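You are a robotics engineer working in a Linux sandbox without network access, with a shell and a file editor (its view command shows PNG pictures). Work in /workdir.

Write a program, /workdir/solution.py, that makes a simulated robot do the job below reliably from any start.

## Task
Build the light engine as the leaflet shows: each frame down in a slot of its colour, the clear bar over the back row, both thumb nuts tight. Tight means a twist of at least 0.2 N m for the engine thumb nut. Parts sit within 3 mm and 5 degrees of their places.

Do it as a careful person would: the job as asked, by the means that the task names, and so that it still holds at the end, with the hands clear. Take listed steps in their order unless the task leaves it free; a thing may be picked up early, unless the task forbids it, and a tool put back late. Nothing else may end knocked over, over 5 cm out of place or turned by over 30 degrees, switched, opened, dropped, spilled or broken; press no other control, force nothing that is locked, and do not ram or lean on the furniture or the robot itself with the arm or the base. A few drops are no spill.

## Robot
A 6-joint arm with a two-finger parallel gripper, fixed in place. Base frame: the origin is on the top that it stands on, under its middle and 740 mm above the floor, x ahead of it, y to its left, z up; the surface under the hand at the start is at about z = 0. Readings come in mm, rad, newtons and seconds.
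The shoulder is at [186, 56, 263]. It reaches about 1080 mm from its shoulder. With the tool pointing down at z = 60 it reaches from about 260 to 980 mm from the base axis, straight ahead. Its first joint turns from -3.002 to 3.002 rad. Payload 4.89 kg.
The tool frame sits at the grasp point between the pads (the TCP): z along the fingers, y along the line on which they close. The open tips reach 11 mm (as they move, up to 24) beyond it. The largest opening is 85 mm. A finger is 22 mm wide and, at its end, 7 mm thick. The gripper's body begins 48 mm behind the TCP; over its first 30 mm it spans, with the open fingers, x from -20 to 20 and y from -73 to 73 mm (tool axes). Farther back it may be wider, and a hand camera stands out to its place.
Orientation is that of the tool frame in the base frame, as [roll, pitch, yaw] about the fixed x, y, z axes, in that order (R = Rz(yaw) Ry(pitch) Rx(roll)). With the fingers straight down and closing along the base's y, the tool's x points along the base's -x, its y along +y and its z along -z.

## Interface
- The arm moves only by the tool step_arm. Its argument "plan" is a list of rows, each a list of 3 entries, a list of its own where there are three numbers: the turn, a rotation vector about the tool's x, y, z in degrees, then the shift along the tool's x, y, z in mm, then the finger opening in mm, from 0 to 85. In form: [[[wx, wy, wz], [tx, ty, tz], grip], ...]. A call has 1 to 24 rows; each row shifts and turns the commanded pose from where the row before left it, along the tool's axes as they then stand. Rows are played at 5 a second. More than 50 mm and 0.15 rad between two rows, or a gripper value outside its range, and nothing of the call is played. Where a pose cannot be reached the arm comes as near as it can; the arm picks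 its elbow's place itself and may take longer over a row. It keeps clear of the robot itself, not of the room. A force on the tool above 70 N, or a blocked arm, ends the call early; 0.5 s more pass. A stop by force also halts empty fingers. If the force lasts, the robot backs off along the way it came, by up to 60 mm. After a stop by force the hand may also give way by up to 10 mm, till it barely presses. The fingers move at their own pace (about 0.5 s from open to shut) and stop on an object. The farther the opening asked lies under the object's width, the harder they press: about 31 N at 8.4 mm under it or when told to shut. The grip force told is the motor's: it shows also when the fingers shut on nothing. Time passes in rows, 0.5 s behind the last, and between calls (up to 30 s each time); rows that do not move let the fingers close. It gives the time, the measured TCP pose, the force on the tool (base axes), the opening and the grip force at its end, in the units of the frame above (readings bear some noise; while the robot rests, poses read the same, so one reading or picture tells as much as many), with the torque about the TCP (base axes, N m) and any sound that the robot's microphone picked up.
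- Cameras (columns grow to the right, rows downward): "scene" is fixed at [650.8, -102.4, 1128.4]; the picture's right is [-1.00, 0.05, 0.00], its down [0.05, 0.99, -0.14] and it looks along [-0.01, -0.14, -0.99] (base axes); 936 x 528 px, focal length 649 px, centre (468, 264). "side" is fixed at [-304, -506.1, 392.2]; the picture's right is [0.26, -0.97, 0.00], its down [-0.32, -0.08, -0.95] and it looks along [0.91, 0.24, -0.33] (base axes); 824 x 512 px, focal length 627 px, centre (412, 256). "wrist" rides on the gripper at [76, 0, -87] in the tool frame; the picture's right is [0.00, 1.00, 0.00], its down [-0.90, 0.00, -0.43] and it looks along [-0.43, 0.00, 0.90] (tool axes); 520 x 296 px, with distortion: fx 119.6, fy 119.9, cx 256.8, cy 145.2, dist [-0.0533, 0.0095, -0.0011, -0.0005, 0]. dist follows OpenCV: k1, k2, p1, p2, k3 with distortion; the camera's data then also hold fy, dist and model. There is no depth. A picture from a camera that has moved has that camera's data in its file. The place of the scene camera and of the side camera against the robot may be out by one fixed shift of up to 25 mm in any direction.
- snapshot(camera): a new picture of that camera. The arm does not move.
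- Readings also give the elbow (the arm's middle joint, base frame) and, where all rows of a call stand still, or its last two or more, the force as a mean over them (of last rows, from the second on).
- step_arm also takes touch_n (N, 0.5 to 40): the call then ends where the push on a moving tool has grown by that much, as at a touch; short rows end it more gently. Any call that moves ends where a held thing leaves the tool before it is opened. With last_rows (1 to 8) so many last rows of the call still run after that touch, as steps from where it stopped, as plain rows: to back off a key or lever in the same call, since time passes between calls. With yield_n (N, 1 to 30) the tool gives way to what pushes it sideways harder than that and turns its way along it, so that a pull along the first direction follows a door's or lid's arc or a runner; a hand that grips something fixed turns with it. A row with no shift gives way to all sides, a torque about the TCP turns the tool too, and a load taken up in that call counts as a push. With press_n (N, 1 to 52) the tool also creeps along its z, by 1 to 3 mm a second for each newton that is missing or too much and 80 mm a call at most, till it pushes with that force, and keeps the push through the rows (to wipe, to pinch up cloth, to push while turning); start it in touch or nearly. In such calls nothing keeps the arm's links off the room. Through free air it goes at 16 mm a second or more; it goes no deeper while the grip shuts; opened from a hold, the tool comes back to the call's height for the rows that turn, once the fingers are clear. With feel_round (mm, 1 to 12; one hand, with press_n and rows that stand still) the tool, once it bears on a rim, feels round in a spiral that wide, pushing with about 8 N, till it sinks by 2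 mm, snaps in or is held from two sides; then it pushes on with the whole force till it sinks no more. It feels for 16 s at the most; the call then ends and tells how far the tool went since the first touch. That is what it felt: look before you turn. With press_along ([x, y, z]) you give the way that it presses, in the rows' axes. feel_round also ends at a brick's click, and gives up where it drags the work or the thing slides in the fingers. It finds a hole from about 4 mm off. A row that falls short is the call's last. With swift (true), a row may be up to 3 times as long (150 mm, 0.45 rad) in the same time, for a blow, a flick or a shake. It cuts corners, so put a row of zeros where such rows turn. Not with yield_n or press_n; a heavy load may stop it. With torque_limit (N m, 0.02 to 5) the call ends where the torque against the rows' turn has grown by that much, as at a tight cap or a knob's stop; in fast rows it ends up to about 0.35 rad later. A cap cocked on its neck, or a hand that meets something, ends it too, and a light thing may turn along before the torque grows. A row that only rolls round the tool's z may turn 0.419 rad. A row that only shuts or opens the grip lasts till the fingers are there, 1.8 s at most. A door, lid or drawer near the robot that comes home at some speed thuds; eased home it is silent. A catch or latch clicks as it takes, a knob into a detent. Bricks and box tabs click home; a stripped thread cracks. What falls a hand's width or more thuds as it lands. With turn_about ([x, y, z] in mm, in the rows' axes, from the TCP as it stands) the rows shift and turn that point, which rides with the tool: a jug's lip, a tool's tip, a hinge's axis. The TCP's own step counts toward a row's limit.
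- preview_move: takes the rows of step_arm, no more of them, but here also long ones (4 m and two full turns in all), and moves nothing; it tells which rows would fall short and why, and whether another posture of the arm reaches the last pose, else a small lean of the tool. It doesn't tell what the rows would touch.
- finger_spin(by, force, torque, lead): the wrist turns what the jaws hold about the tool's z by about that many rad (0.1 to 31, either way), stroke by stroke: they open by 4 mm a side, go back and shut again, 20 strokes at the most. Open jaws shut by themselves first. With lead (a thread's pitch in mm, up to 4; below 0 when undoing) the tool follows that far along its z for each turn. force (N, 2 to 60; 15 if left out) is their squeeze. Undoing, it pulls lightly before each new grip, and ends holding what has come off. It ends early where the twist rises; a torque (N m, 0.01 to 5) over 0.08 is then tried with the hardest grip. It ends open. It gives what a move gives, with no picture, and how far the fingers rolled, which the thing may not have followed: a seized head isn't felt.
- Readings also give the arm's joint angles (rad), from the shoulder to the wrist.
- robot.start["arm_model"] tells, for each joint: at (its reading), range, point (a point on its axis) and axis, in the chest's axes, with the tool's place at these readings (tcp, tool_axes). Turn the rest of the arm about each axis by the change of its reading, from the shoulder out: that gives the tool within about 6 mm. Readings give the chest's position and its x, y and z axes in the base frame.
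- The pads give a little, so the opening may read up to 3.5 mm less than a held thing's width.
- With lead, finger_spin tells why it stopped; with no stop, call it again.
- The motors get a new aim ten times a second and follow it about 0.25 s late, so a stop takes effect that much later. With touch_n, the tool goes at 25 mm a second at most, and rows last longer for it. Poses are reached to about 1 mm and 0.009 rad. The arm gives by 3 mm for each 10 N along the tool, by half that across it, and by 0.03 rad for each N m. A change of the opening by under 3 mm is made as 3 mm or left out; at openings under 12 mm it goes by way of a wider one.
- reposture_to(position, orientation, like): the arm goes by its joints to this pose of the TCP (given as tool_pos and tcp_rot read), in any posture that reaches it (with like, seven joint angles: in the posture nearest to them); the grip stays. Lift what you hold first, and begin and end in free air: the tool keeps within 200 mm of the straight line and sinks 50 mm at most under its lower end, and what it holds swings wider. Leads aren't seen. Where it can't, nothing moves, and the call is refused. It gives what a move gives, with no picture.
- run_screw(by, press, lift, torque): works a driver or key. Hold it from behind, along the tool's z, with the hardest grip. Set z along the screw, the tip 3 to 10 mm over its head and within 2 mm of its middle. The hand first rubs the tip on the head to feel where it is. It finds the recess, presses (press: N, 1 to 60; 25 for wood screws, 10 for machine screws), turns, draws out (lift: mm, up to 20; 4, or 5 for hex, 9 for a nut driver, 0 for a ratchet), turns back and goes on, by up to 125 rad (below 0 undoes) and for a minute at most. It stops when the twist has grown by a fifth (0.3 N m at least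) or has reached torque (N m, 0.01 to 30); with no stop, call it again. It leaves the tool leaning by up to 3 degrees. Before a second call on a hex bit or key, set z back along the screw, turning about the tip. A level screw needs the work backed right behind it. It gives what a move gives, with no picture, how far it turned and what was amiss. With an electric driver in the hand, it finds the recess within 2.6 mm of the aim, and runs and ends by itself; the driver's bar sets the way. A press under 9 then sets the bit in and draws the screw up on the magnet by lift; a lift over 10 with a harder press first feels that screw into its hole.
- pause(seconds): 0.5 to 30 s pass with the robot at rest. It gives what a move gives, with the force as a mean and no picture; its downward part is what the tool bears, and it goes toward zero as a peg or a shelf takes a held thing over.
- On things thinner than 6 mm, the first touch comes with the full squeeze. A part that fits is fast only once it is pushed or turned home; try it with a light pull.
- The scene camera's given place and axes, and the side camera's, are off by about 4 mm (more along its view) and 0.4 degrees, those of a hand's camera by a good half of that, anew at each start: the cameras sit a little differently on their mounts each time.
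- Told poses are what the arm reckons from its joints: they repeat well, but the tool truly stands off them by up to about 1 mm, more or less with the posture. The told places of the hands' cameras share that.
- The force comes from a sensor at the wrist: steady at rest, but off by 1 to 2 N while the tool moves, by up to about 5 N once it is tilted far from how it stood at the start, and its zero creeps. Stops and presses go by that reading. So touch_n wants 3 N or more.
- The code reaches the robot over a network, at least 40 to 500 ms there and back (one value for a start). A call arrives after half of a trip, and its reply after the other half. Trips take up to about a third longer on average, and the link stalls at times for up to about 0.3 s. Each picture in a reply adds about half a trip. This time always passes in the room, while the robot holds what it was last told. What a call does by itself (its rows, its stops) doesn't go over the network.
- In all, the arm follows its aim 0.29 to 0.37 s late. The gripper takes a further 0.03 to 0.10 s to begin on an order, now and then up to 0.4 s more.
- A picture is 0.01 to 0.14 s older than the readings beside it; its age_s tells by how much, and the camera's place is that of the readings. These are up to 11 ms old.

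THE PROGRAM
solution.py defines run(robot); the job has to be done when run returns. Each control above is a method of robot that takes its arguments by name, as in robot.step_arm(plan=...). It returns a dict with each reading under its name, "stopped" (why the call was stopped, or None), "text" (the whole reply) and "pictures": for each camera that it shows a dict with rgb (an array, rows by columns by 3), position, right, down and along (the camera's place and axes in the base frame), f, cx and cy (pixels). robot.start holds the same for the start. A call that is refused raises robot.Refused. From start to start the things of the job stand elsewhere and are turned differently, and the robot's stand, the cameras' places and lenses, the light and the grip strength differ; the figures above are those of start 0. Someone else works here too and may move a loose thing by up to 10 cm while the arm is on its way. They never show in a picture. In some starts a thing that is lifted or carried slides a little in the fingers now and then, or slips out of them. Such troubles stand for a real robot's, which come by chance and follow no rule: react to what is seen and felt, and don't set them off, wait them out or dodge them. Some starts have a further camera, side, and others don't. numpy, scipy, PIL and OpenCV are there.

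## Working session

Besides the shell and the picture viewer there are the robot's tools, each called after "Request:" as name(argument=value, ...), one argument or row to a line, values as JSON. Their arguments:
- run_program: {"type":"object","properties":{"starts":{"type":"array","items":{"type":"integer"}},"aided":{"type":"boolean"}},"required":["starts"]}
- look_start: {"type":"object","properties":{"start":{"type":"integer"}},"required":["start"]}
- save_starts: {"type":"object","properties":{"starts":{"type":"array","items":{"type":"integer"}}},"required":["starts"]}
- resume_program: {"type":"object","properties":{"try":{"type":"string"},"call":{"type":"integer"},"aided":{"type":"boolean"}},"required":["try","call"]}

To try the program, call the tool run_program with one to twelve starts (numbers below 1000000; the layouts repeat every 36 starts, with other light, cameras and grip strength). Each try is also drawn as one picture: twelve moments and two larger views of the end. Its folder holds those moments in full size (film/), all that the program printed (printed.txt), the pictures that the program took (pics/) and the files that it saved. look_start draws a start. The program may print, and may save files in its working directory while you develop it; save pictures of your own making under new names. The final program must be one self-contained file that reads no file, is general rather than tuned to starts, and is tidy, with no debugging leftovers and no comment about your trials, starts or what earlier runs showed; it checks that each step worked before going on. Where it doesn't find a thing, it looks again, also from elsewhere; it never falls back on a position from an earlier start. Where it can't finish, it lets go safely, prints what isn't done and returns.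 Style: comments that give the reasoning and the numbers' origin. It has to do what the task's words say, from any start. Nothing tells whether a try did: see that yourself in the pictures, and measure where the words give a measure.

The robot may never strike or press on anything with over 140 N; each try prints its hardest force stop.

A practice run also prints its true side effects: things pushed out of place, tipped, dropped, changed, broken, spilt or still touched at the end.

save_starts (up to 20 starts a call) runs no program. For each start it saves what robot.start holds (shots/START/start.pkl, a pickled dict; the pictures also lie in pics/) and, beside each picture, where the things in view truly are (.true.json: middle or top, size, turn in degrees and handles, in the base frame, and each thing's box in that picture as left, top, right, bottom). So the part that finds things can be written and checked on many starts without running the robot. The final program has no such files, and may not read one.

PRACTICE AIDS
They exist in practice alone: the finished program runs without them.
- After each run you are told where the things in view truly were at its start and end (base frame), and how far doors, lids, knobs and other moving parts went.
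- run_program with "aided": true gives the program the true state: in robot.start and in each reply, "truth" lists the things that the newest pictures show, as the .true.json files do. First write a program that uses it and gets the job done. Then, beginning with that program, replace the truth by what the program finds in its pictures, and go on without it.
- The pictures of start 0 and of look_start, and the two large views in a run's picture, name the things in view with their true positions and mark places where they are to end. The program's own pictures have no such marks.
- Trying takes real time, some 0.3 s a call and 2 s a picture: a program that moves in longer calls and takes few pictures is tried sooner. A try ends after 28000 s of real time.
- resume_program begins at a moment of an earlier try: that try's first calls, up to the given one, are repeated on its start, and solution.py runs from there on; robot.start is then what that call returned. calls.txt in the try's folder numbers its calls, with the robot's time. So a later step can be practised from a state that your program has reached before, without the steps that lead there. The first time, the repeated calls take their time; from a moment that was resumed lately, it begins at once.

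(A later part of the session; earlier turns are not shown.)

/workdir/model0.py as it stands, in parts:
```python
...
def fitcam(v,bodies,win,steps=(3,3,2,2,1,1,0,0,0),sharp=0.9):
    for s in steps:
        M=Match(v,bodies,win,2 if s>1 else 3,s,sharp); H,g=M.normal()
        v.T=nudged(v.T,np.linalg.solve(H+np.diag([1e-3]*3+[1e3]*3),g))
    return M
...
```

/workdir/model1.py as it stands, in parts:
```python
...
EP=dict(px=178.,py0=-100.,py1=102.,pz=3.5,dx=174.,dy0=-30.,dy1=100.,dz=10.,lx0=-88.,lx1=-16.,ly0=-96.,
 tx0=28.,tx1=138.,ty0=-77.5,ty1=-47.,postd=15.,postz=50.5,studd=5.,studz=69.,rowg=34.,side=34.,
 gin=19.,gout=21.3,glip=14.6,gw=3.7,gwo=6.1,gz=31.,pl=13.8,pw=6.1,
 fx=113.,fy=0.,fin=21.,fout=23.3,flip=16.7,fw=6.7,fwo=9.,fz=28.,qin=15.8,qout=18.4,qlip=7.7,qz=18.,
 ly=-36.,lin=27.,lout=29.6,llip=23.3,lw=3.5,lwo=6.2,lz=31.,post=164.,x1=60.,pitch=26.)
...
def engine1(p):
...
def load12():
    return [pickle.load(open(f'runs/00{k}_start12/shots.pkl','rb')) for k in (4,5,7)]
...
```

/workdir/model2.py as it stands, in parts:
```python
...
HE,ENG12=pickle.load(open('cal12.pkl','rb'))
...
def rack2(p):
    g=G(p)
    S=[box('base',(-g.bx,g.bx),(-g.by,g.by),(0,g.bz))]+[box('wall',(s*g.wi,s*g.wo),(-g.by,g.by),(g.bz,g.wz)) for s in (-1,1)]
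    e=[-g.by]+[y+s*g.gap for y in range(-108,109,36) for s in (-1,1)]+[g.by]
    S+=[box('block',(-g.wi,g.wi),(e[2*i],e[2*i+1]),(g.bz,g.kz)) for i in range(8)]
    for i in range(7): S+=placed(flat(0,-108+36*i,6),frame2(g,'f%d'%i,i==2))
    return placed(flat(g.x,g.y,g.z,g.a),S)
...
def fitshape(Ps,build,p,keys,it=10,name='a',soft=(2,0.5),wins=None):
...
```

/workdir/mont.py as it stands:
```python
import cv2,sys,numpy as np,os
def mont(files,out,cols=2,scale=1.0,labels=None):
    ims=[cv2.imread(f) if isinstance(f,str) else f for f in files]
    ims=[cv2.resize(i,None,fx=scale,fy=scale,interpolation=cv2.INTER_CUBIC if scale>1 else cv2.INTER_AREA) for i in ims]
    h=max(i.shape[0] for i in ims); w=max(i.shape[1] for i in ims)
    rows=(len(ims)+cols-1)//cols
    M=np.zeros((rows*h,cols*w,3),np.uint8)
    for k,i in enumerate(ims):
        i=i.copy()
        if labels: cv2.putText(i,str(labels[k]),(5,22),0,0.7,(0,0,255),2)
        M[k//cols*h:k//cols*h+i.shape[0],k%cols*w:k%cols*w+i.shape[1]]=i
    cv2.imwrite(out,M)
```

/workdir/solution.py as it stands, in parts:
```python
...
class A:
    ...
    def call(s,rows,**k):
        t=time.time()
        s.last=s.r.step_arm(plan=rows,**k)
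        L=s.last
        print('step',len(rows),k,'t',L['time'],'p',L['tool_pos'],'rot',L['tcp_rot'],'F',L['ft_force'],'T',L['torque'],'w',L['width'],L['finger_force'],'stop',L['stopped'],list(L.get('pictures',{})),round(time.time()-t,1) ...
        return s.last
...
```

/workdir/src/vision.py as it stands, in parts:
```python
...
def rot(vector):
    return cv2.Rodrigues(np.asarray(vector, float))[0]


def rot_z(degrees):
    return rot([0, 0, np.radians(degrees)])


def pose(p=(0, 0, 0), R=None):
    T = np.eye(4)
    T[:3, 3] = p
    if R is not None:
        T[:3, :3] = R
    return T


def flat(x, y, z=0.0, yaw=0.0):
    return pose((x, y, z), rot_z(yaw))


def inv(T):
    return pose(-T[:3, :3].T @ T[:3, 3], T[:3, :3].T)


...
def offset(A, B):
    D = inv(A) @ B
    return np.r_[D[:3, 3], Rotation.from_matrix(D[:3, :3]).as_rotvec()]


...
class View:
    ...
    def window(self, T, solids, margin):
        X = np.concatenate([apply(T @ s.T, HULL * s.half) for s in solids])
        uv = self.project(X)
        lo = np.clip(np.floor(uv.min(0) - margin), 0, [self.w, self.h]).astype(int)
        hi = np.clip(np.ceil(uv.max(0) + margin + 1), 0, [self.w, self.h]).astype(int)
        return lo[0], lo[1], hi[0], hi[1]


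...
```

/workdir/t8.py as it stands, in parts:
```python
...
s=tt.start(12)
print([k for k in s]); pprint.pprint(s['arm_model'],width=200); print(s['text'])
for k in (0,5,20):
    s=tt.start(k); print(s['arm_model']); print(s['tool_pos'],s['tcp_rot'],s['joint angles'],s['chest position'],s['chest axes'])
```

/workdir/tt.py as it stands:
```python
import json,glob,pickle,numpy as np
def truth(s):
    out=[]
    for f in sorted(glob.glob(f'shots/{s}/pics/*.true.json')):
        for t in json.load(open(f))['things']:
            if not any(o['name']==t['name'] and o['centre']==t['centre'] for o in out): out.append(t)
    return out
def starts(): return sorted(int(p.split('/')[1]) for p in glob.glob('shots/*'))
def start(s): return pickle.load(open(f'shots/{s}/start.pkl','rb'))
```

View /workdir/v/a.png

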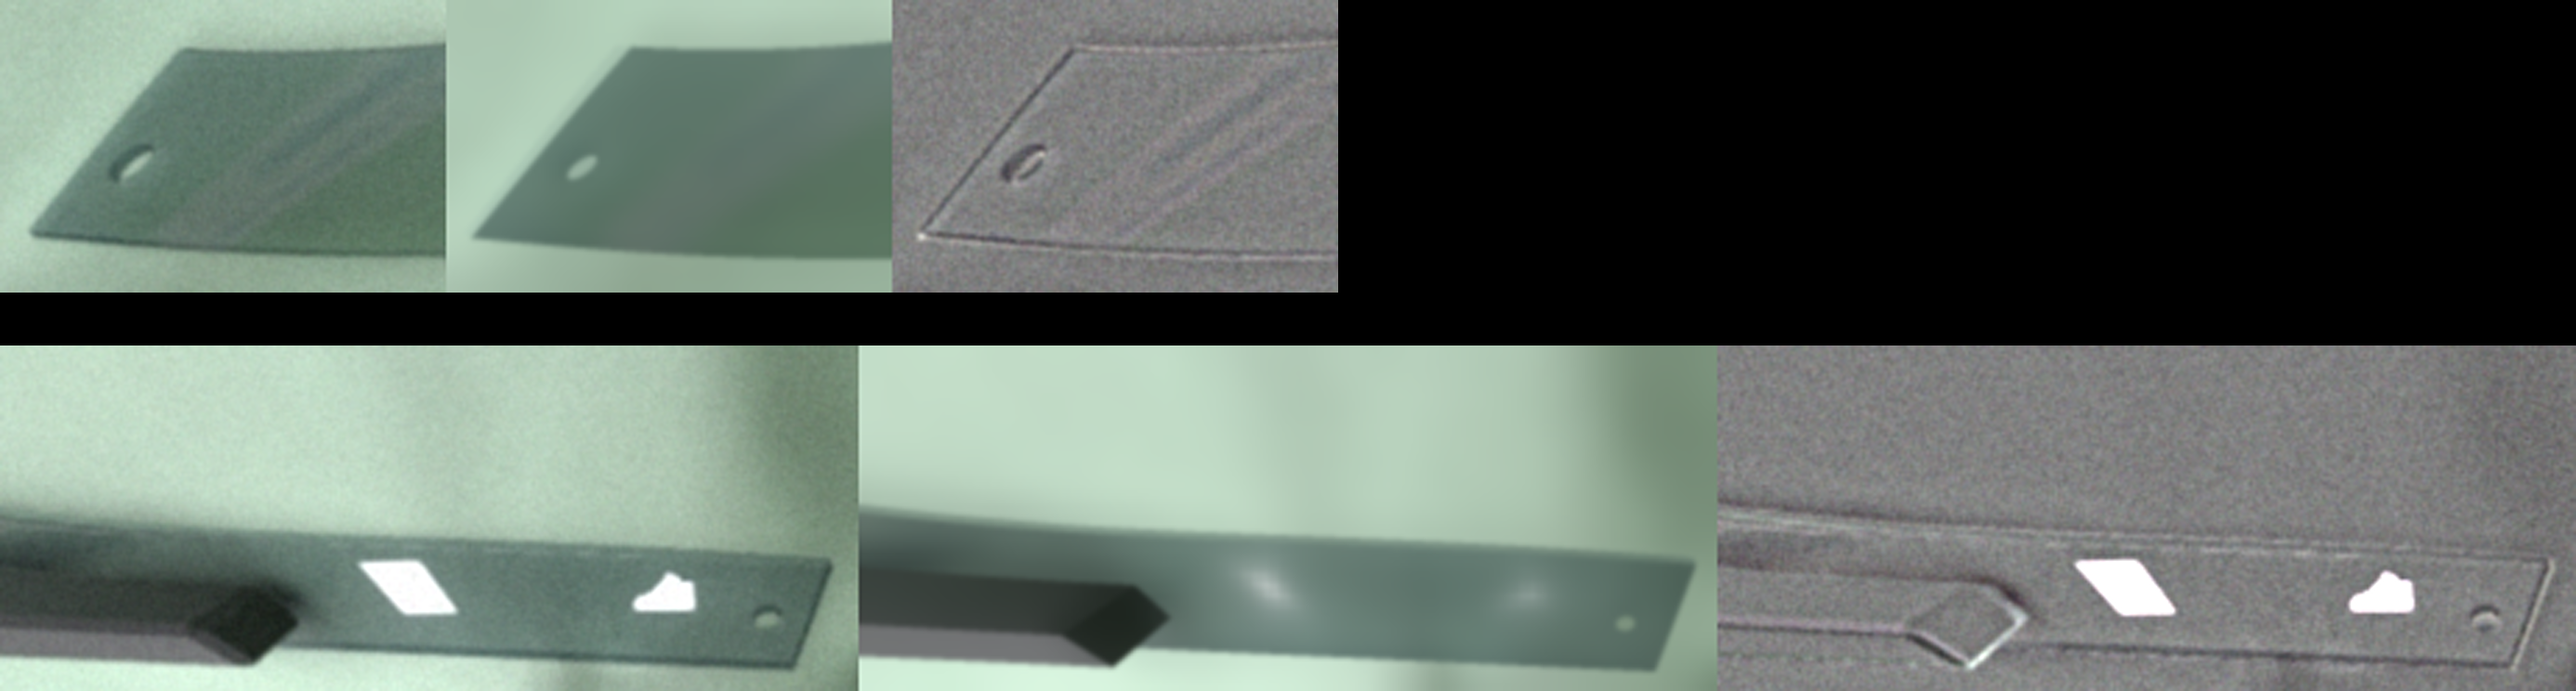

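```bash
cd /workdir; python3 - <<'E'
from model2 import *
a,b,c=load12()
mont([b[25]['rgb'][:,:,::-1],b[26]['rgb'][:,:,::-1]],'v/a.png',1,1.7)
for P in (b[25],b[26]): print({k:v for k,v in P.items() if k!='rgb'})
E
```

```text
{'position': array([ 483.7, -578.1, 1056.4]), 'right': array([1.  , 0.01, 0.  ]), 'down': array([ 0.0098, -0.9837, -0.1797]), 'along': array([-0.0018,  0.1797, -0.9837]), 'f': 709.1, 'cx': 468.0, 'cy': 264.0, 'age_s': 0.056, 'tag': '', 'cam': 'scene', 'tool_pos': [298.8, -599.3, 300.3], 'tcp_rot': [-3.137, 0.0, -1.562], 'width': 85.3}
{'position': array([1587.3, -904.1,  504.3]), 'right': array([0.4596, 0.8881, 0.    ]), 'down': array([ 0.2568, -0.1329, -0.9573]), 'along': array([-0.8502,  0.4399, -0.2892]), 'f': 703.4, 'cx': 412.0, 'cy': 256.0, 'age_s': 0.046, 'tag': '', 'cam': 'side', 'tool_pos': [298.8, -599.3, 300.3], 'tcp_rot': [-3.137, 0.0, -1.562], 'width': 85.3}
```

View /workdir/v/a.png

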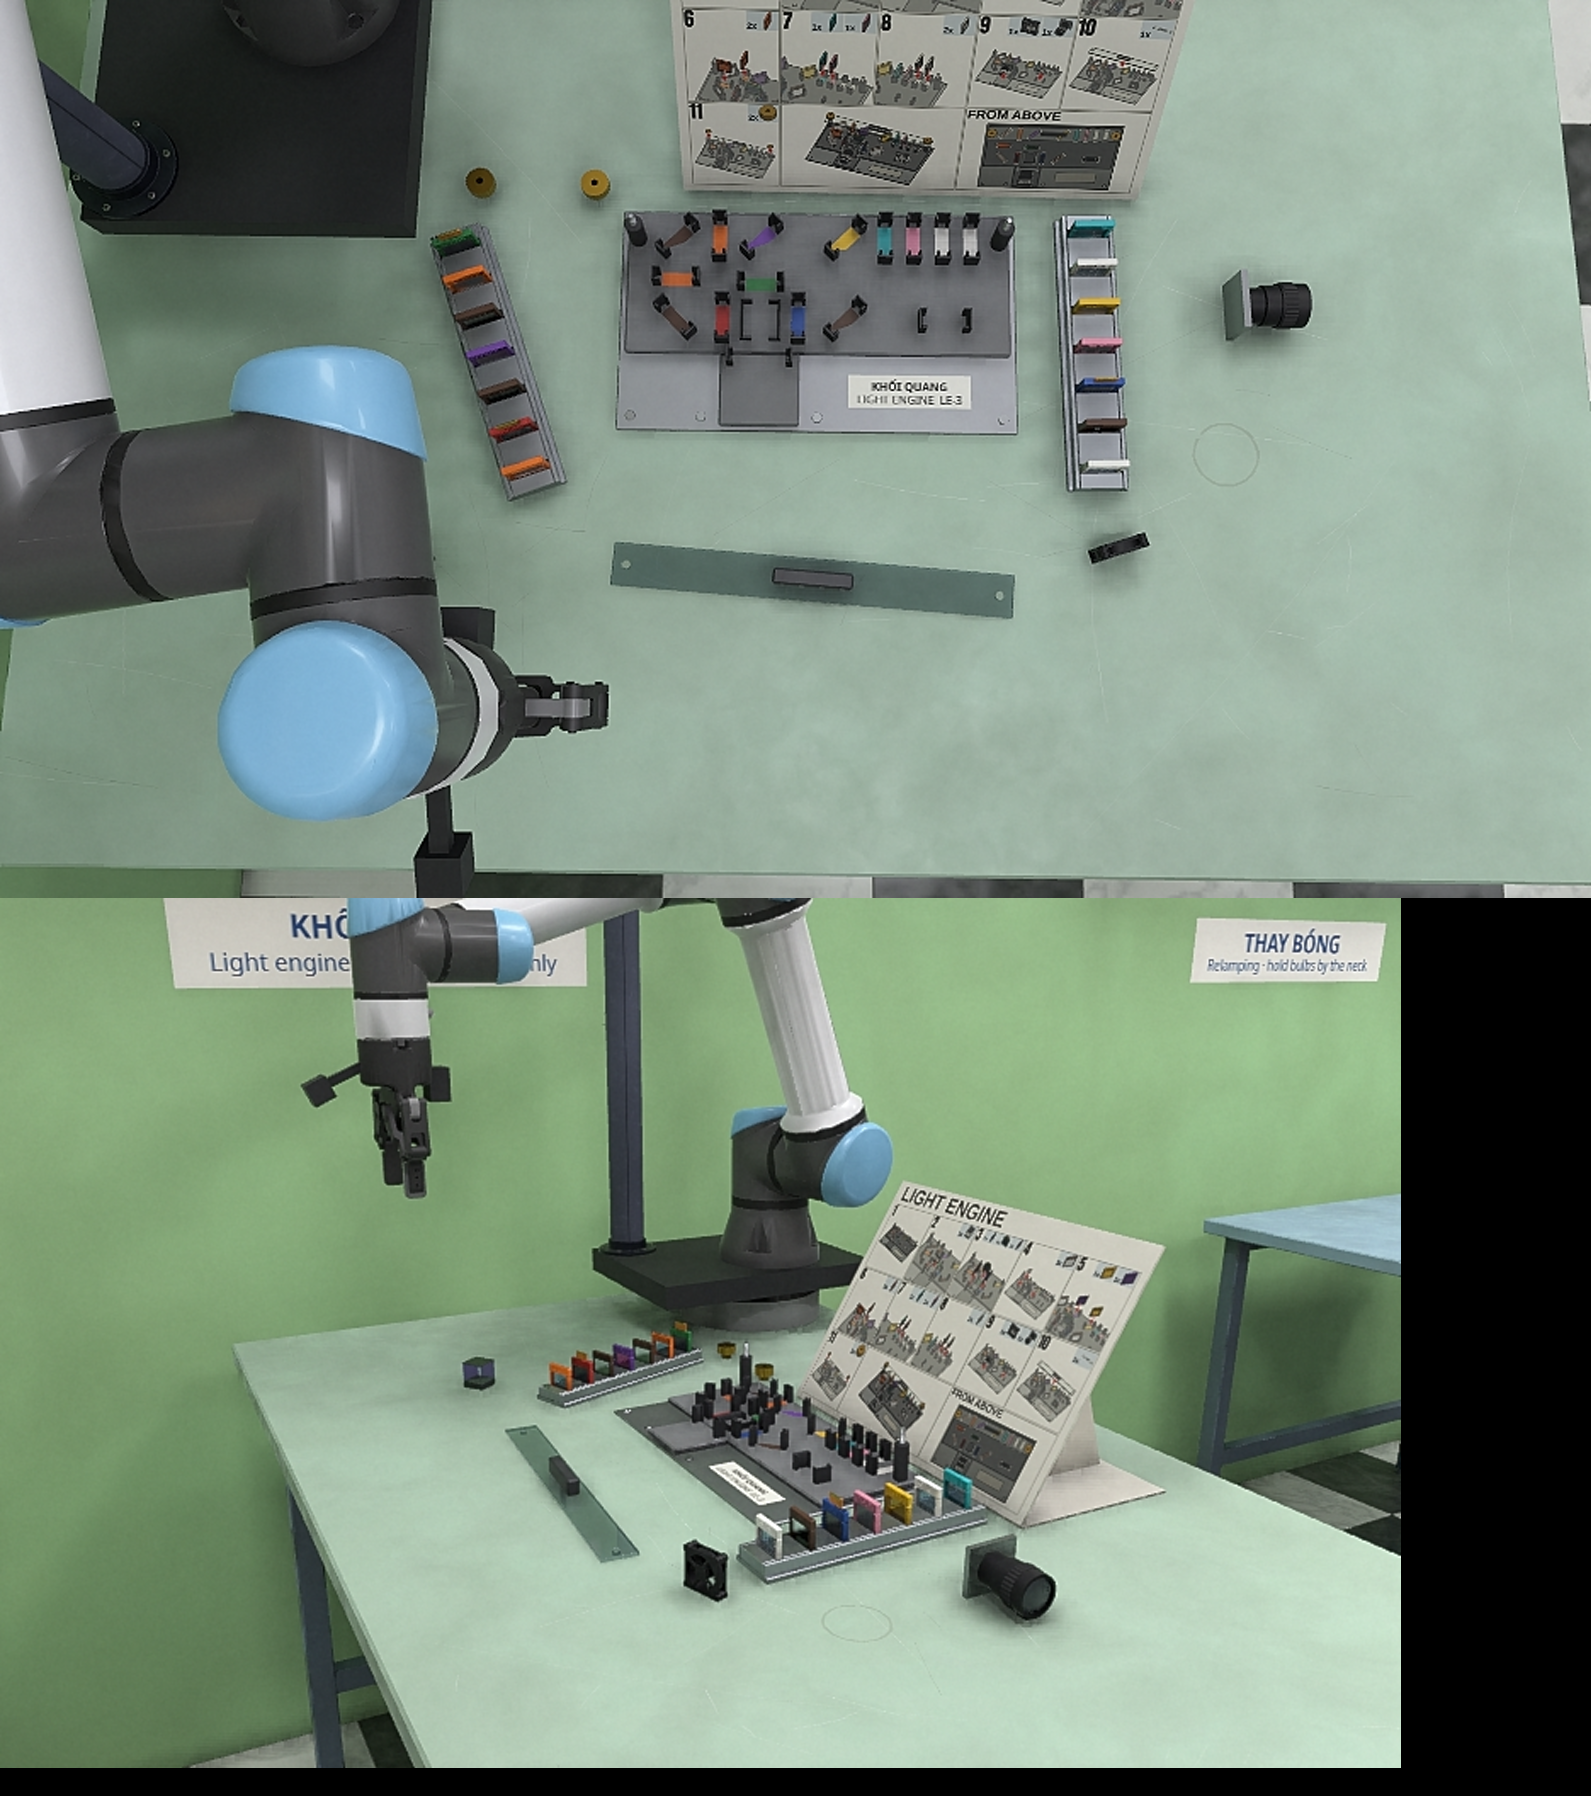

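```bash
cd /workdir; cat > t10.py <<'E'
from model2 import *
np.set_printoptions(suppress=True,precision=1)
a,b,c=load12()
E=engine1(EP)
gp=dict(x=745.9,y=-293.8,z=0.,a=1.3,bx=26.,by=126.5,bz=6.,wi=19.5,wo=22.2,wz=19.,kz=18.,gap=4.,wt=31.,wb=5.,wx=14.,wy=2.,tabx=10.,taby=0.5)
R=rack2(gp); L=rack2(dict(gp,x=211,y=-308,a=20))
V=[View(b[25]),View(b[26])]
for v in V:
    bodies=[(ENG12,E),(np.eye(4),R)]+([(np.eye(4),L)])
    T0=v.T.copy()
    M=fitcam(v,bodies,v.window(np.eye(4),R+L,10),(5,5,4,4,3,3,2,2,1,1,0,0,0),0.6)
    print(offset(T0,v.T)*[1,1,1,57,57,57])
def ray(v,uv):
    d=v.T[:3,:3]@[(uv[0]/1.7-0.2-v.c[0])/v.f[0],(uv[1]/1.7-0.2-v.c[1])/v.f[1],1];return v.T[:3,3],d/np.linalg.norm(d)
def onz(v,uv,z):
    o,d=ray(v,uv);return o+d*(z-o[2])/d[2]
def tri(u0,u1):
    A=0;B=0
    for v,uv in zip(V,(u0,(u1[0],u1[1]-898))):
        o,d=ray(v,uv);P=np.eye(3)-np.outer(d,d);A=A+P;B=B+P@o
    return np.linalg.solve(A,B)
print('leaf foot R',tri((1140,200),(1022,1522)),'L',onz(V[0],(683,192),0),onz(V[0],(1140,200),0),onz(V[1],(1166,1493-898),0))
o,d=ray(V[1],(1166,1247-898));x=onz(V[0],(1140,200),0)[0];print('top R',o+d*(x-o[0])/d[0])
o,d=ray(V[1],(905,1181-898));x=onz(V[0],(683,192),0)[0];print('top L',o+d*(x-o[0])/d[0])
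print('ped corner top',tri((408,218),(672,1290)),'low',tri((416,237),(673,1313)),'back',tri((82,214),(594,1249)),'mast',tri((125,168),(626,1247)))
print('table',onz(V[1],(234,1345-898),0),onz(V[0],(1591,878),0),onz(V[0],(1591,400),0))
print('cam cube',tri((445,862),(318,1090)),'box',tri((470,622),(440,1083)))
E
python3 t10.py
```

```text
[-7.4 -8.7 -4.6 -0.5  0.4 -0.1]
[  4.8 -12.5  -1.1  -0.   -0.2   0.1]
leaf foot R [ 796.4 -148.9    9.5] L [ 373.8 -144.1    0. ] [ 798.7 -146.     0. ] [797.6  44.5   0. ]
top R [798.7   3.2 264.1]
top L [373.8  12.3 263.5]
ped corner top [ 153.5 -209.    97.7] low [ 151.2 -210.3   63.7] back [-117.  -212.   101.7] mast [ -82.  -173.1  107.7]
table [-197.  -746.3    0. ] [1158.1 -745.1    0. ] [1200.5 -331.1    0. ]
cam cube [ 297.6 -677.9  401.4] box [ 304.3 -552.8  403.7]
```

```bash
cd /workdir; cat > src/arm.py <<'E'
from vision import *
import itertools


def tool_pose(reply):
    return pose(reply['tool_pos'], Rotation.from_euler('xyz', reply['tcp_rot']).as_matrix())


def hand(p, yaw, tilt=0.0):
    """Tool pose at p, fingers down, camera towards yaw; a positive tilt swings the fingers towards the camera."""
    return pose(p, rot_z(yaw) @ np.diag([1.0, -1.0, -1.0]) @ rot([0, np.radians(tilt), 0]))


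def lifted(T, dz):
    return pose((0, 0, dz)) @ T


class Kinematics:
    def __init__(self, start):
        model = start['arm_model']
        keep = [0, 1, 3, 4, 5, 6]
        point, axis = np.array(model['point'])[keep], np.array(model['axis'])[keep]
        self.range = np.array(model['range'])[keep]
        self.base = point[0] + np.round(start['chest position'])
        self.upper, self.fore = (np.linalg.norm(np.cross(point[k + 1] - point[k], axis[1])) for k in (1, 2))
        self.beside = (point[4] - point[0]) @ axis[1]
        self.ahead = np.linalg.norm(point[5] - point[4])
        self.hand = np.linalg.norm(model['tcp'] - point[5])

    def to_wrist(self, T):
        x, z = T[:3, 0], T[:3, 2]
        w = T[:3, 3] - self.hand * z - self.base
        far = max(np.hypot(w[0], w[1]), self.beside + 1)
        swing = np.arctan2(w[1], w[0]) - np.arcsin(self.beside / far)
        x, z = (rot([0, 0, -swing]) @ np.c_[x, z]).T
        pitch = np.arctan2(-z[0], -z[2])
        home = np.array([-np.cos(pitch), 0, np.sin(pitch)])
        roll = np.arctan2(np.cross(home, x) @ z, home @ x)
        return np.array([swing, np.sqrt(far ** 2 - self.beside ** 2), w[2], pitch, -np.arcsin(z[1]), roll])

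    def from_wrist(self, w):
        swing, out, up, pitch, lean, roll = w
        S = rot([0, 0, swing])
        R = S @ rot([0, pitch, 0]) @ rot([-lean, 0, 0]) @ np.diag([-1.0, 1.0, -1.0]) @ rot([0, 0, roll])
        return pose(self.base + S @ [out, self.beside, up] + self.hand * R[:, 2], R)

    def joints(self, T):
        swing, out, up, pitch, lean, roll = self.to_wrist(T)
        out, up = out - self.ahead * np.cos(pitch), up + self.ahead * np.sin(pitch)
        bend = np.arccos(np.clip((out ** 2 + up ** 2 - self.upper ** 2 - self.fore ** 2) / (2 * self.upper * self.fore), -1, 1))
        lift = np.arctan2(out, up) - np.arctan2(self.fore * np.sin(bend), self.upper + self.fore * np.cos(bend))
        return np.array([swing, lift, bend, lift + bend - pitch, lean + np.pi / 2, roll])

    def forward(self, q):
        pitch = q[1] + q[2] - q[3]
        out = self.upper * np.sin(q[1]) + self.fore * np.sin(q[1] + q[2]) + self.ahead * np.cos(pitch)
        up = self.upper * np.cos(q[1]) + self.fore * np.cos(q[1] + q[2]) - self.ahead * np.sin(pitch)
        return self.from_wrist([q[0], out, up, pitch, q[4] - np.pi / 2, q[5]])

    def reaches(self, T, spare=0.05):
        q = self.joints(T)
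        return bool(q[2] > 0.2 and np.all(q > self.range[:, 0] + spare) and np.all(q < self.range[:, 1] - spare))

    def way(self, A, B, step=45.0, turn=0.14):
        a, b = self.to_wrist(A), self.to_wrist(B)
        n = 1
        while True:
            poses = [self.from_wrist(a + (b - a) * k / n) for k in range(n + 1)]
            steps = np.array([offset(P, Q) for P, Q in zip(poses, poses[1:])]).reshape(n, 2, 3)
            need = (np.linalg.norm(steps, axis=2) / [step, turn]).max()
            if need <= 1:
                return poses[1:]
            n = max(n + 1, int(n * need))


JOINT_STEP = np.radians([0.1, 0.1, 0.1, 0.1, 0.5, 0.5])
NEIGHBOURS = np.array(list(itertools.product((-2, -1, 0, 1, 2), (-2, -1, 0, 1, 2), (-3, -2, -1, 0, 1, 2, 3), range(-4, 5), (-1, 0, 1), (-1, 0, 1))))


class Arm:
    def __init__(self, robot):
        self.robot, self.kin = robot, Kinematics(robot.start)
        self.opening = 85.0
        self.read(robot.start)

    def read(self, reply):
        self.reply, self.T = reply, tool_pose(reply)
        self.width, self.force = reply['width'], np.array(reply.get('mean force', reply['ft_force']), float)
        return reply

    def rows(self, poses):
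        steps = [offset(A, B) for A, B in zip([self.T] + poses, poses)]
        return [[np.degrees(d[3:]).tolist(), d[:3].tolist(), float(self.opening)] for d in steps]

    def play(self, poses, **options):
        return self.read(self.robot.step_arm(plan=self.rows(poses), **options))['stopped']

    def go(self, goal, step=45.0, **options):
        while True:
            poses = self.kin.way(self.T, goal, step)
            stopped = self.play(poses[:24], **options)
            if stopped or len(poses) <= 24:
                return stopped

    def shift(self, d, step=45.0, **options):
        n = int(np.ceil(np.linalg.norm(d) / step + 1e-6))
        return self.play([pose(np.multiply(d, k / n)) @ self.T for k in range(1, n + 1)], **options)

    def grip(self, opening):
        self.opening = opening
        self.play([self.T])

    def nearest_step(self, goal, point, yaw_play=0.3):
        P, q = pose(point), self.kin.joints(self.T)
        here = self.kin.forward(q)

        def change(A, B):
            return np.r_[(B @ P - A @ P)[:3, 3], Rotation.from_matrix(B[:3, :3] @ A[:3, :3].T).as_rotvec()]
        play = np.r_[0.2, 0.2, 0.8, np.radians([0.5, 0.5, yaw_play])]
        rough = np.round((self.kin.joints(goal) - q) / JOINT_STEP)
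        base = q + rough * JOINT_STEP
        there = self.kin.forward(base)
        J = np.array([change(there, self.kin.forward(base + d)) for d in np.diag(JOINT_STEP)])
        cost = (((NEIGHBOURS @ J - change(self.T @ inv(here) @ there, goal)) / play) ** 2).sum(1)
        steps = rough + NEIGHBOURS[np.argmin(cost)]
        return self.T @ inv(here) @ self.kin.forward(q + steps * JOINT_STEP), steps.any()

    def trim(self, goal, point=(0, 0, 0), yaw_play=0.3, **options):
        for _ in range(3):
            best, moves = self.nearest_step(goal, point, yaw_play)
            if not moves or np.abs(offset(self.T, best) / [.3, .3, .8, .02, .02, .004]).max() < 1:
                return None
            stopped = self.play([best], **options)
            if stopped:
                return stopped
        return None
E
cat > mk.py <<'E'
import sys,re
out=[]
for f in sys.argv[1:]:
    out.append(re.sub(r'^from (vision|arm|models|world|sight|plan) import \*\n','',open(f).read(),flags=re.M))
open('solution.py','w').write('\n\n'.join(out))
E
cat > xbase.py <<'E'
import pickle
np.set_printoptions(suppress=True,precision=2,linewidth=200)
ENG=flat(499.45,-270.29,0,0.01)
class X(Arm):
    shots=[]
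    def log(s,tag):
        r=s.reply
        print(tag,'t',r['time'],'p',r['tool_pos'],'rot',r['tcp_rot'],'F',r['ft_force'],'M',r['torque'],'w',r['width'],r['finger_force'],'stop',r['stopped'],[ (k,r[k]) for k in r if k not in ('stopped','text','time','tool_pos','tcp_rot','ft_force','torque','width','finger_force','joint angles','elbow','chest position','chest axes','pictures','mean force','truth')])
    def snap(s,tag,cam='wrist'):
        r=s.robot.snapshot(camera=cam);P=dict(r['pictures'][cam]);P.update(tag=tag,cam=cam,T=s.T,width=s.width,tool_pos=s.reply['tool_pos'],tcp_rot=s.reply['tcp_rot'])
        s.shots.append(P);pickle.dump(s.shots,open('shots.pkl','wb'))
    def over(s,T,z=150):
        if s.T[2,3]<z-2: s.shift((0,0,z-s.T[2,3]))
        s.go(lifted(T,z-T[2,3]))
def tip(w): return -33+np.sqrt(57**2-(w/2-6)**2)
E
cat > x1.py <<'E'
def run(robot):
    a=X(robot)
    a.go(hand((456,-400,350),180))
    T=hand((620,-620,60),180); a.over(T)
    for w in (85,60,44,36,14,0):
        a.grip(w); a.go(hand((620,-620,tip(w)+5),180)); a.shift((0,0,-10),0.5,touch_n=4); a.log('table w%d'%w); a.shift((0,0,20))
    for name,x,y,z in (('deck',70,30,12),('plate',-130,-65,5),('guide',138,76-20,33),('stud',164,76,71)):
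        T=ENG@hand((x,y,z+24+5),180); a.over(T,130); a.go(T); a.trim(T); a.log('pre'); a.shift((0,0,-10),0.5,touch_n=4); a.log(name); a.shift((0,0,20))
    a.over(hand((620,-300,150),90)); a.grip(85)
    for name,P in (('icon',ICON),('all',ALL),('step9',S9)):
        C=np.array(P)-42*np.array([0,0.26,-0.966])
        T=hand(C-[0,76,87],90)
        if name!='icon': T=hand(C-[0,76,87]+[0,-10,35],90)
        print(T[:3,3])
        if T[2,3]<88: T[2,3]=88
        a.go(pose((0,-40,20))@T); a.go(T,touch_n=4); a.log(name); a.snap(name);a.snap(name)
        a.shift((0,-40,20))
E
cat >> t10.py <<'E'
def onleaf(uv):
    o,d=ray(V[0],uv);n=np.array([0,-.866,.5]);return o+d*((np.array([586,-145,3])-o)@n)/(d@n)
print(onleaf((1028,22)),onleaf((905,160)),onleaf((1040,70)))
E
python3 t10.py | tail -1
python3 - <<'E'
import sys;sys.path.insert(0,'/workdir/src')
from arm import *
import os;os.chdir('/workdir')
import tt,time
s=tt.start(12);k=Kinematics(s);print(k.__dict__)
T=tool_pose(s);print(k.joints(T),s['joint angles'],offset(T,k.forward(k.joints(T))))
T=hand((500,-300,50),40,20);print(offset(T,k.forward(k.joints(T))).round(5),T)
t=time.time();print(len(k.way(tool_pose(s),T)),time.time()-t)
E
```

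```text
[665.7 -56.7 155.9] [ 576.6 -125.6   36.7] [682.9 -78.7 117.7]
{'range': array([[-2.96706,  2.96706],
       [-1.65806,  1.95477],
       [ 0.03491,  2.86234],
       [-1.15192,  4.76475],
       [-2.96706,  2.96706],
       [-3.05433,  3.05433]]), 'base': array([ 60.,   0., 263.]), 'upper': np.float64(424.96704741913777), 'fore': np.float64(391.9524551014174), 'beside': np.float64(133.97083), 'ahead': np.float64(141.4420375984452), 'hand': np.float64(142.00003521126322)}
[-0.269641   -0.27507141  2.32160885  2.04669623  1.57136731 -0.2712337 ] [-0.271, -0.26, 0.0, 2.04, 1.78, 1.571, -0.272] [ 0.00000000e+00  1.42108547e-14  0.00000000e+00  1.02424197e-16
 -1.97521380e-16 -1.90434330e-17]
[-0.  0.  0. -0.  0. -0.] [[ 7.19846310e-01  6.42787610e-01  2.62002630e-01  5.00000000e+02]
 [ 6.04022774e-01 -7.66044443e-01  2.19846310e-01 -3.00000000e+02]
 [ 3.42020143e-01  0.00000000e+00 -9.39692621e-01  5.00000000e+01]
 [ 0.00000000e+00  0.00000000e+00  0.00000000e+00  1.00000000e+00]]
18 0.0038170814514160156
```

```bash
cd /workdir; python3 - <<'E'
s=open('src/arm.py').read()
s=s.replace("np.linalg.norm(point[5] - point[4])","(point[4] - point[5]) @ axis[4]").replace("np.linalg.norm(model['tcp'] - point[5])","(model['tcp'] - point[4]) @ axis[5]")
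open('src/arm.py','w').write(s)
s=open('x1.py').read()
s="ICON=(665.7,-56.7,155.9);ALL=(576.6,-125.6,36.7);S9=(682.9,-78.7,117.7)\n"+s.replace("('all',ALL),","")
open('x1.py','w').write(s)
import sys;sys.path.insert(0,'/workdir/src')
from arm import *
import tt,time
s=tt.start(12);k=Kinematics(s);print(k.__dict__)
T=tool_pose(s);print(k.joints(T),s['joint angles'])
E
python3 mk.py src/vision.py src/arm.py xbase.py x1.py
```

```text
{'range': array([[-2.96706,  2.96706],
       [-1.65806,  1.95477],
       [ 0.03491,  2.86234],
       [-1.15192,  4.76475],
       [-2.96706,  2.96706],
       [-3.05433,  3.05433]]), 'base': array([ 60.,   0., 263.]), 'upper': np.float64(424.96704741913777), 'fore': np.float64(391.9524551014174), 'beside': np.float64(133.97083), 'ahead': np.float64(99.99957999999998), 'hand': np.float64(242.03428999999997)}
[-0.26948845 -0.259378    2.03894066  1.77972136  1.57136734 -0.27108115] [-0.271, -0.26, 0.0, 2.04, 1.78, 1.571, -0.272]
```

Request:
run_program(
  starts=[12],
)

```text
start 12: the program ran to its end; ended at 128 s after 67 calls; force stops 0; side effects: none; picture: runs/008_start12/film.png
truly, at the start (base frame, mm): relay lens middle [247.0, -410.0, 26.0], turned 20.0 degrees; red picture panel middle [235.0, -376.0, 31.0], turned 20.0 degrees; fold mirror middle [223.0, -342.0, 26.0], turned 20.0 degrees; purple dichroic mirror middle [211.0, -308.0, 26.0], turned 20.0 degrees; fold mirror middle [199.0, -274.0, 26.0], turned 20.0 degrees; relay lens middle [187.0, -240.0, 26.0], turned 20.0 degrees; green picture panel middle [175.0, -206.0, 31.0], turned 20.0 degrees; lens array middle [749.0, -402.0, 26.0], turned 1.0 degrees; fold mirror middle [748.0, -366.0, 26.0], turned 1.0 degrees; blue picture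 panel middle [748.0, -330.0, 31.0], turned 1.0 degrees; polarising plate middle [747.0, -294.0, 26.0], turned 1.0 degrees; yellow dichroic mirror middle [746.0, -258.0, 26.0], turned 1.0 degrees; lens array middle [745.0, -222.0, 26.0], turned 1.0 degrees; condenser lens middle [744.0, -186.0, 26.0], turned 1.0 degrees; combining prism middle [146.0, -485.0, 17.0], turned 37.0 degrees; flanged zoom lens middle [902.0, -254.0, 24.0], turned 91.0 degrees
truly, at the end (base frame, mm): relay lens middle [247.0, -410.0, 26.0], turned 20.0 degrees; red picture panel middle [235.0, -376.0, 31.0], turned 20.0 degrees; fold mirror middle [223.0, -342.0, 26.0], turned 20.0 degrees; purple dichroic mirror middle [211.0, -308.0, 26.0], turned 20.0 degrees; fold mirror middle [199.0, -274.0, 26.0], turned 20.0 degrees; relay lens middle [187.0, -240.0, 26.0], turned 20.0 degrees; green picture panel middle [175.0, -206.0, 31.0], turned 20.0 degrees; lens array middle [749.0, -402.0, 26.0], turned 1.0 degrees; fold mirror middle [748.0, -366.0, 26.0], turned 1.0 degrees; blue picture panel middle [748.0, -330.0, 31.0], turned 1.0 degrees; polarising plate middle [747.0, -294.0, 26.0], turned 1.0 degrees; yellow dichroic mirror middle [746.0, -258.0, 26.0], turned 1.0 degrees; lens array middle [745.0, -222.0, 26.0], turned 1.0 degrees; condenser lens middle [744.0, -186.0, 26.0], turned 1.0 degrees; combining prism middle [146.0, -485.0, 17.0], turned 37.0 degrees; flanged zoom lens middle [902.0, -254.0, 24.0], turned 91.0 degrees
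, as far along as the tool got")]
pre t 77.6 p [370.2, -335.5, 34.1] rot [3.14, 0.007, 3.135] F [0.1, 0.6, -0.2] M [-0.1, 0.02, -0.01] w 0.0 27.0 stop None [("joints allow a turn about the tool's z of", [4.189, -1.92])]
plate t 81.5 p [370.2, -335.4, 28.0] rot [3.14, 0.007, 3.135] F [0.2, 0.4, 0.4] M [-0.07, 0.05, 0.0] w 0.0 27.0 stop stopped in row 15: the force on the tool changed by as much as was asked; the commanded pose now lies on the row's line, as far along as the tool got [("joints allow a turn about the tool's z of", [4.189, -1.92]), ('stopped in row 15', "the force on the tool changed by as much as was asked; the commanded pose now lies on the row's line, as far along as the tool got")]
pre t 89.7 p [637.7, -214.3, 62.2] rot [-3.141, 0.0, 3.14] F [-0.5, 0.5, 0.3] M [-0.08, -0.07, -0.01] w 0.0 26.9 stop None [("joints allow a turn about the tool's z of", [3.491, -2.443])]
guide t 93.6 p [637.7, -214.6, 57.0] rot [-3.141, 0.0, 3.14] F [0.3, 1.1, 1.2] M [-0.18, 0.01, 0.02] w 0.0 27.6 stop stopped in row 15: the force on the tool changed by as much as was asked; the commanded pose now lies on the row's line, as far along as the tool got [("joints allow a turn about the tool's z of", [3.491, -2.443]), ('stopped in row 15', "the force on the tool changed by as much as was asked; the commanded pose now lies on the row's line, as far along as the tool got")]
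pre t 101.5 p [663.3, -194.6, 99.8] rot [-3.131, -0.011, -3.138] F [0.5, 0.5, 0.3] M [-0.07, 0.05, 0.01] w 0.0 27.7 stop None [("joints allow a turn about the tool's z of", [3.491, -2.443])]
stud t 105.9 p [663.3, -194.9, 93.5] rot [-3.133, -0.009, -3.14] F [0.6, 0.7, 0.9] M [-0.11, 0.05, 0.03] w 0.0 27.1 stop stopped in row 17: the force on the tool changed by as much as was asked; the commanded pose now lies on the row's line, as far along as the tool got [("joints allow a turn about the tool's z of", [3.491, -2.443]), ('stopped in row 17', "the force on the tool changed by as much as was asked; the commanded pose now lies on the row's line, as far along as the tool got")]
[ 665.7  -143.62  109.47]
icon t 118.4 p [665.7, -144.2, 109.7] rot [-3.14, 0.005, 1.569] F [0.3, 0.4, 0.2] M [-0.05, 0.03, 0.0] w 84.8 0.1 stop None [("joints allow a turn about the tool's z of", [1.92, -4.189])]
[ 682.9  -175.62  106.27]
step9 t 125.0 p [683.0, -176.1, 106.5] rot [-3.14, -0.003, 1.569] F [0.4, -0.2, 0.3] M [0.02, 0.04, 0.01] w 84.8 0.0 stop None [("joints allow a turn about the tool's z of", [1.92, -4.014])]
```

```bash
cd /workdir; cut -c1-130 runs/008_start12/printed.txt; sed -i "s/,\[ (k,r\[k\]).*$/)/; s/'stop',r\['stopped'\]/'stop',str(r['stopped'])[:70]/" xbase.py; grep -n print xbase.py; python3 - <<'E'
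from model2 import *
S=pickle.load(open('runs/008_start12/shots.pkl','rb'))
ims=[((S[i]['rgb'].astype(float)+S[i+1]['rgb'])/2)[0:130,160:360,::-1] for i in (0,2)]
mont([np.clip(255*(i/255)**0.7,0,255).astype(np.uint8) for i in ims],'v/a.png',2,5)
E
```

```text
table w85 t 12.9 p [620.2, -620.6, 11.1] rot [-3.141, 0.0, -3.14] F [0.6, 0.0, 1.6] M [-0.03, 0.07, 0.01] w 85.3 0.7 stop stopped 
table w60 t 20.8 p [620.1, -619.9, 18.9] rot [3.142, 0.0, -3.14] F [0.0, 0.2, 1.8] M [-0.07, -0.01, 0.02] w 60.3 0.2 stop stopped 
table w44 t 28.9 p [619.5, -620.0, 22.1] rot [3.142, 0.0, -3.14] F [0.2, 0.1, 1.4] M [-0.03, 0.02, 0.02] w 44.0 0.0 stop stopped i
table w36 t 36.8 p [620.1, -619.9, 23.1] rot [3.142, 0.0, -3.14] F [0.3, 0.9, 0.8] M [-0.13, 0.04, 0.01] w 36.0 0.0 stop stopped i
table w14 t 44.9 p [620.3, -619.9, 24.3] rot [3.142, 0.0, -3.14] F [0.5, 0.4, 1.1] M [-0.08, 0.06, 0.02] w 14.0 0.0 stop stopped i
table w0 t 52.8 p [620.0, -620.1, 24.0] rot [3.142, 0.0, -3.14] F [0.4, 0.4, 1.5] M [-0.1, 0.05, 0.01] w 0.0 27.1 stop stopped in 
pre t 62.9 p [569.4, -240.4, 41.1] rot [3.14, -0.002, -3.14] F [0.3, 0.8, 0.7] M [-0.13, 0.05, 0.0] w 0.0 27.0 stop None [("joints
deck t 66.9 p [569.7, -239.9, 36.2] rot [3.14, -0.002, -3.14] F [0.3, 0.3, 0.8] M [-0.06, 0.04, 0.0] w 0.0 27.2 stop stopped in ro
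pre t 77.6 p [370.2, -335.5, 34.1] rot [3.14, 0.007, 3.135] F [0.1, 0.6, -0.2] M [-0.1, 0.02, -0.01] w 0.0 27.0 stop None [("joint
plate t 81.5 p [370.2, -335.4, 28.0] rot [3.14, 0.007, 3.135] F [0.2, 0.4, 0.4] M [-0.07, 0.05, 0.0] w 0.0 27.0 stop stopped in ro
pre t 89.7 p [637.7, -214.3, 62.2] rot [-3.141, 0.0, 3.14] F [-0.5, 0.5, 0.3] M [-0.08, -0.07, -0.01] w 0.0 26.9 stop None [("join
guide t 93.6 p [637.7, -214.6, 57.0] rot [-3.141, 0.0, 3.14] F [0.3, 1.1, 1.2] M [-0.18, 0.01, 0.02] w 0.0 27.6 stop stopped in ro
pre t 101.5 p [663.3, -194.6, 99.8] rot [-3.131, -0.011, -3.138] F [0.5, 0.5, 0.3] M [-0.07, 0.05, 0.01] w 0.0 27.7 stop None [("j
stud t 105.9 p [663.3, -194.9, 93.5] rot [-3.133, -0.009, -3.14] F [0.6, 0.7, 0.9] M [-0.11, 0.05, 0.03] w 0.0 27.1 stop stopped i
[ 665.7  -143.62  109.47]
icon t 118.4 p [665.7, -144.2, 109.7] rot [-3.14, 0.005, 1.569] F [0.3, 0.4, 0.2] M [-0.05, 0.03, 0.0] w 84.8 0.1 stop None [("joi
[ 682.9  -175.62  106.27]
step9 t 125.0 p [683.0, -176.1, 106.5] rot [-3.14, -0.003, 1.569] F [0.4, -0.2, 0.3] M [0.02, 0.04, 0.01] w 84.8 0.0 stop None [("
2:np.set_printoptions(suppress=True,precision=2,linewidth=200)
8:        print(tag,'t',r['time'],'p',r['tool_pos'],'rot',r['tcp_rot'],'F',r['ft_force'],'M',r['torque'],'w',r['width'],r['finger_force'],'stop',str(r['stopped'])[:70])
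```

View /workdir/v/a.png

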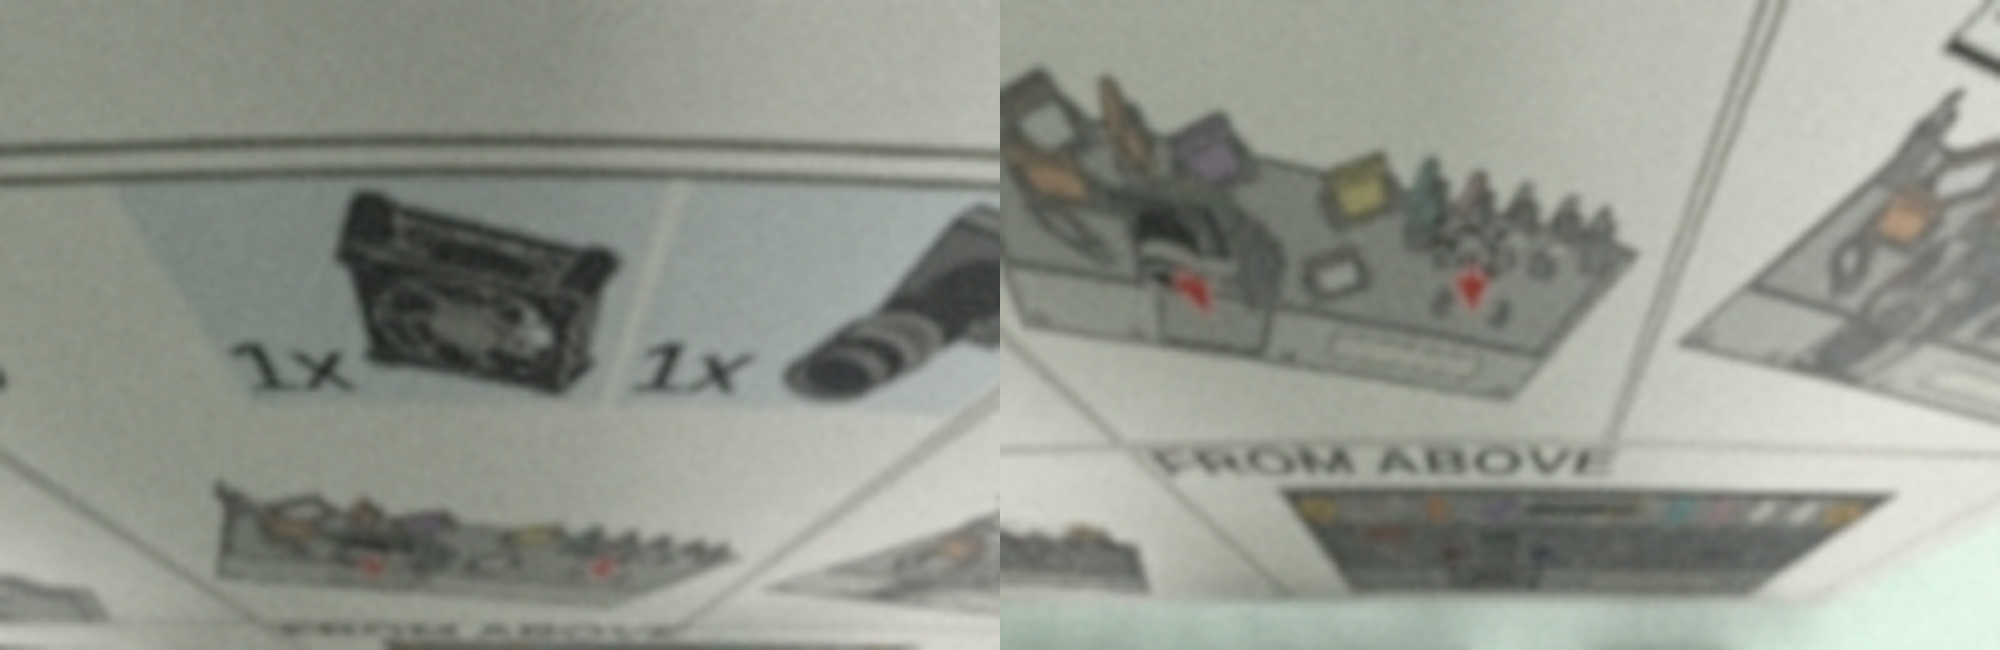

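```bash
cd /workdir; cat > t9.py <<'E'
from model2 import *
a,b,c=load12()
o=fitshape([b[17]],nut2,dict(x=295.6,y=-135.,h=16.,b=5.,d=24.,hd=5.,d2=14.),'x y h b d hd'.split(),name='nut',soft=(2,.0),it=14)
o=fitshape([b[17]],nut2,dict(x=185.,y=-137.,h=16.,b=5.,d=24.,hd=5.,d2=14.),'x y h b d hd'.split(),name='nut',soft=(2,.0),it=14)
E
python3 t9.py; cat >> t10.py <<'E'
print(tri((596,185),(765,1366)),tri((481,183),(727,1345)))
cv2.imwrite('v/a.png',cv2.resize(b[26]['rgb'][250:290,410:470,::-1],None,fx=14,fy=14,interpolation=cv2.INTER_CUBIC))
E
python3 t10.py | tail -1
cat > x2.py <<'E'
RR=flat(745.9,-293.8,0,1.3)
def pick(a,T,op,hold=0):
    a.grip(op); a.over(T,140); a.go(lifted(T,25)); a.trim(lifted(T,25)); a.snap('prepick'); a.go(T,5,touch_n=5); a.trim(T); a.log('at')
    a.grip(hold); a.log('gripped'); a.snap('gripped'); a.shift((0,0,20),5); a.log('lifted'); a.shift((0,0,60))
def trial(a,T,entry,offs,foot):
    for d in offs:
        G=T@pose((d[0],d[1],0),rot_z(d[2]))
        H=lifted(G,entry+4)
        a.go(H); a.trim(H,foot); e=offset(T@pose(foot),a.T@pose(foot)); a.snap('hover %s'%(d,))
        a.shift((0,0,-entry-7),1.5,touch_n=5)
        print(d,'err',e[:2],np.degrees(e[3:]),'end',offset(T,a.T)[:3],'F',a.force,a.reply['torque'],str(a.reply['stopped'])[:20])
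        if d is not offs[-1]: a.shift((0,0,H[2,3]-a.T[2,3]),5)
def run(robot):
    a=X(robot)
    a.go(hand((456,-400,300),180))
    # edge grip
    T=RR@hand((0,-108,57),-90); pick(a,T,46)
    T=ENG@hand((138,76,63),180); a.over(T,140)
    trial(a,T,21,[(0,0,0),(1,0,0),(-1,0,0),(1.6,0,0),(-1.6,0,0),(2.5,0,0),(0,1,0),(0,-1,0),(0,1.6,0),(0,-1.6,0),(0,2.5,0),(0,0,2),(0,0,4),(0,0,0)],(0,0,51))
    a.grip(44); a.log('released'); a.shift((0,0,25),10); a.snap('after')
    # face grip
    T=RR@hand((0,72,46-9+24.3),180); pick(a,T,16)
    T=ENG@hand((112,76,52-9+24.3),-90); a.over(T,140)
    trial(a,T,21,[(0,0,0),(1,0,0),(-1,0,0),(1.6,0,0),(-1.6,0,0),(0,1,0),(0,-1,0),(0,1.6,0),(0,-1.6,0),(0,0,0)],(0,0,55))
    a.grip(15); a.log('released'); a.shift((0,0,25),10); a.snap('after')
    T=flat(145.4,-484.6,0,36.5)@hand((0,0,34-10+23.5),180); pick(a,T,44)
    T=ENG@hand((-52,0,46-10+23.5),-90); a.over(T,140)
    trial(a,T,8,[(0,0,0),(1,0,0),(-1,0,0),(1.6,0,0),(0,1,0),(0,-1,0),(0,1.6,0),(0,0,0)],(0,0,47))
    a.grip(38); a.log('released'); a.shift((0,0,25),10); a.snap('after')
    a.shift((0,0,100))
E
python3 mk.py src/vision.py src/arm.py xbase.py x2.py
```

```text
nut {'x': 294.2, 'y': -139.4, 'h': 15.99, 'b': 2.44, 'd': 26.97, 'hd': 5.78, 'd2': 14.0}
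nut {'x': 189.61, 'y': -143.37, 'h': 20.45, 'b': 7.71, 'd': 24.78, 'hd': 6.13, 'd2': 14.0}
[ 296.7 -144.7   19.5] [ 191.8 -144.4   19.4]
```

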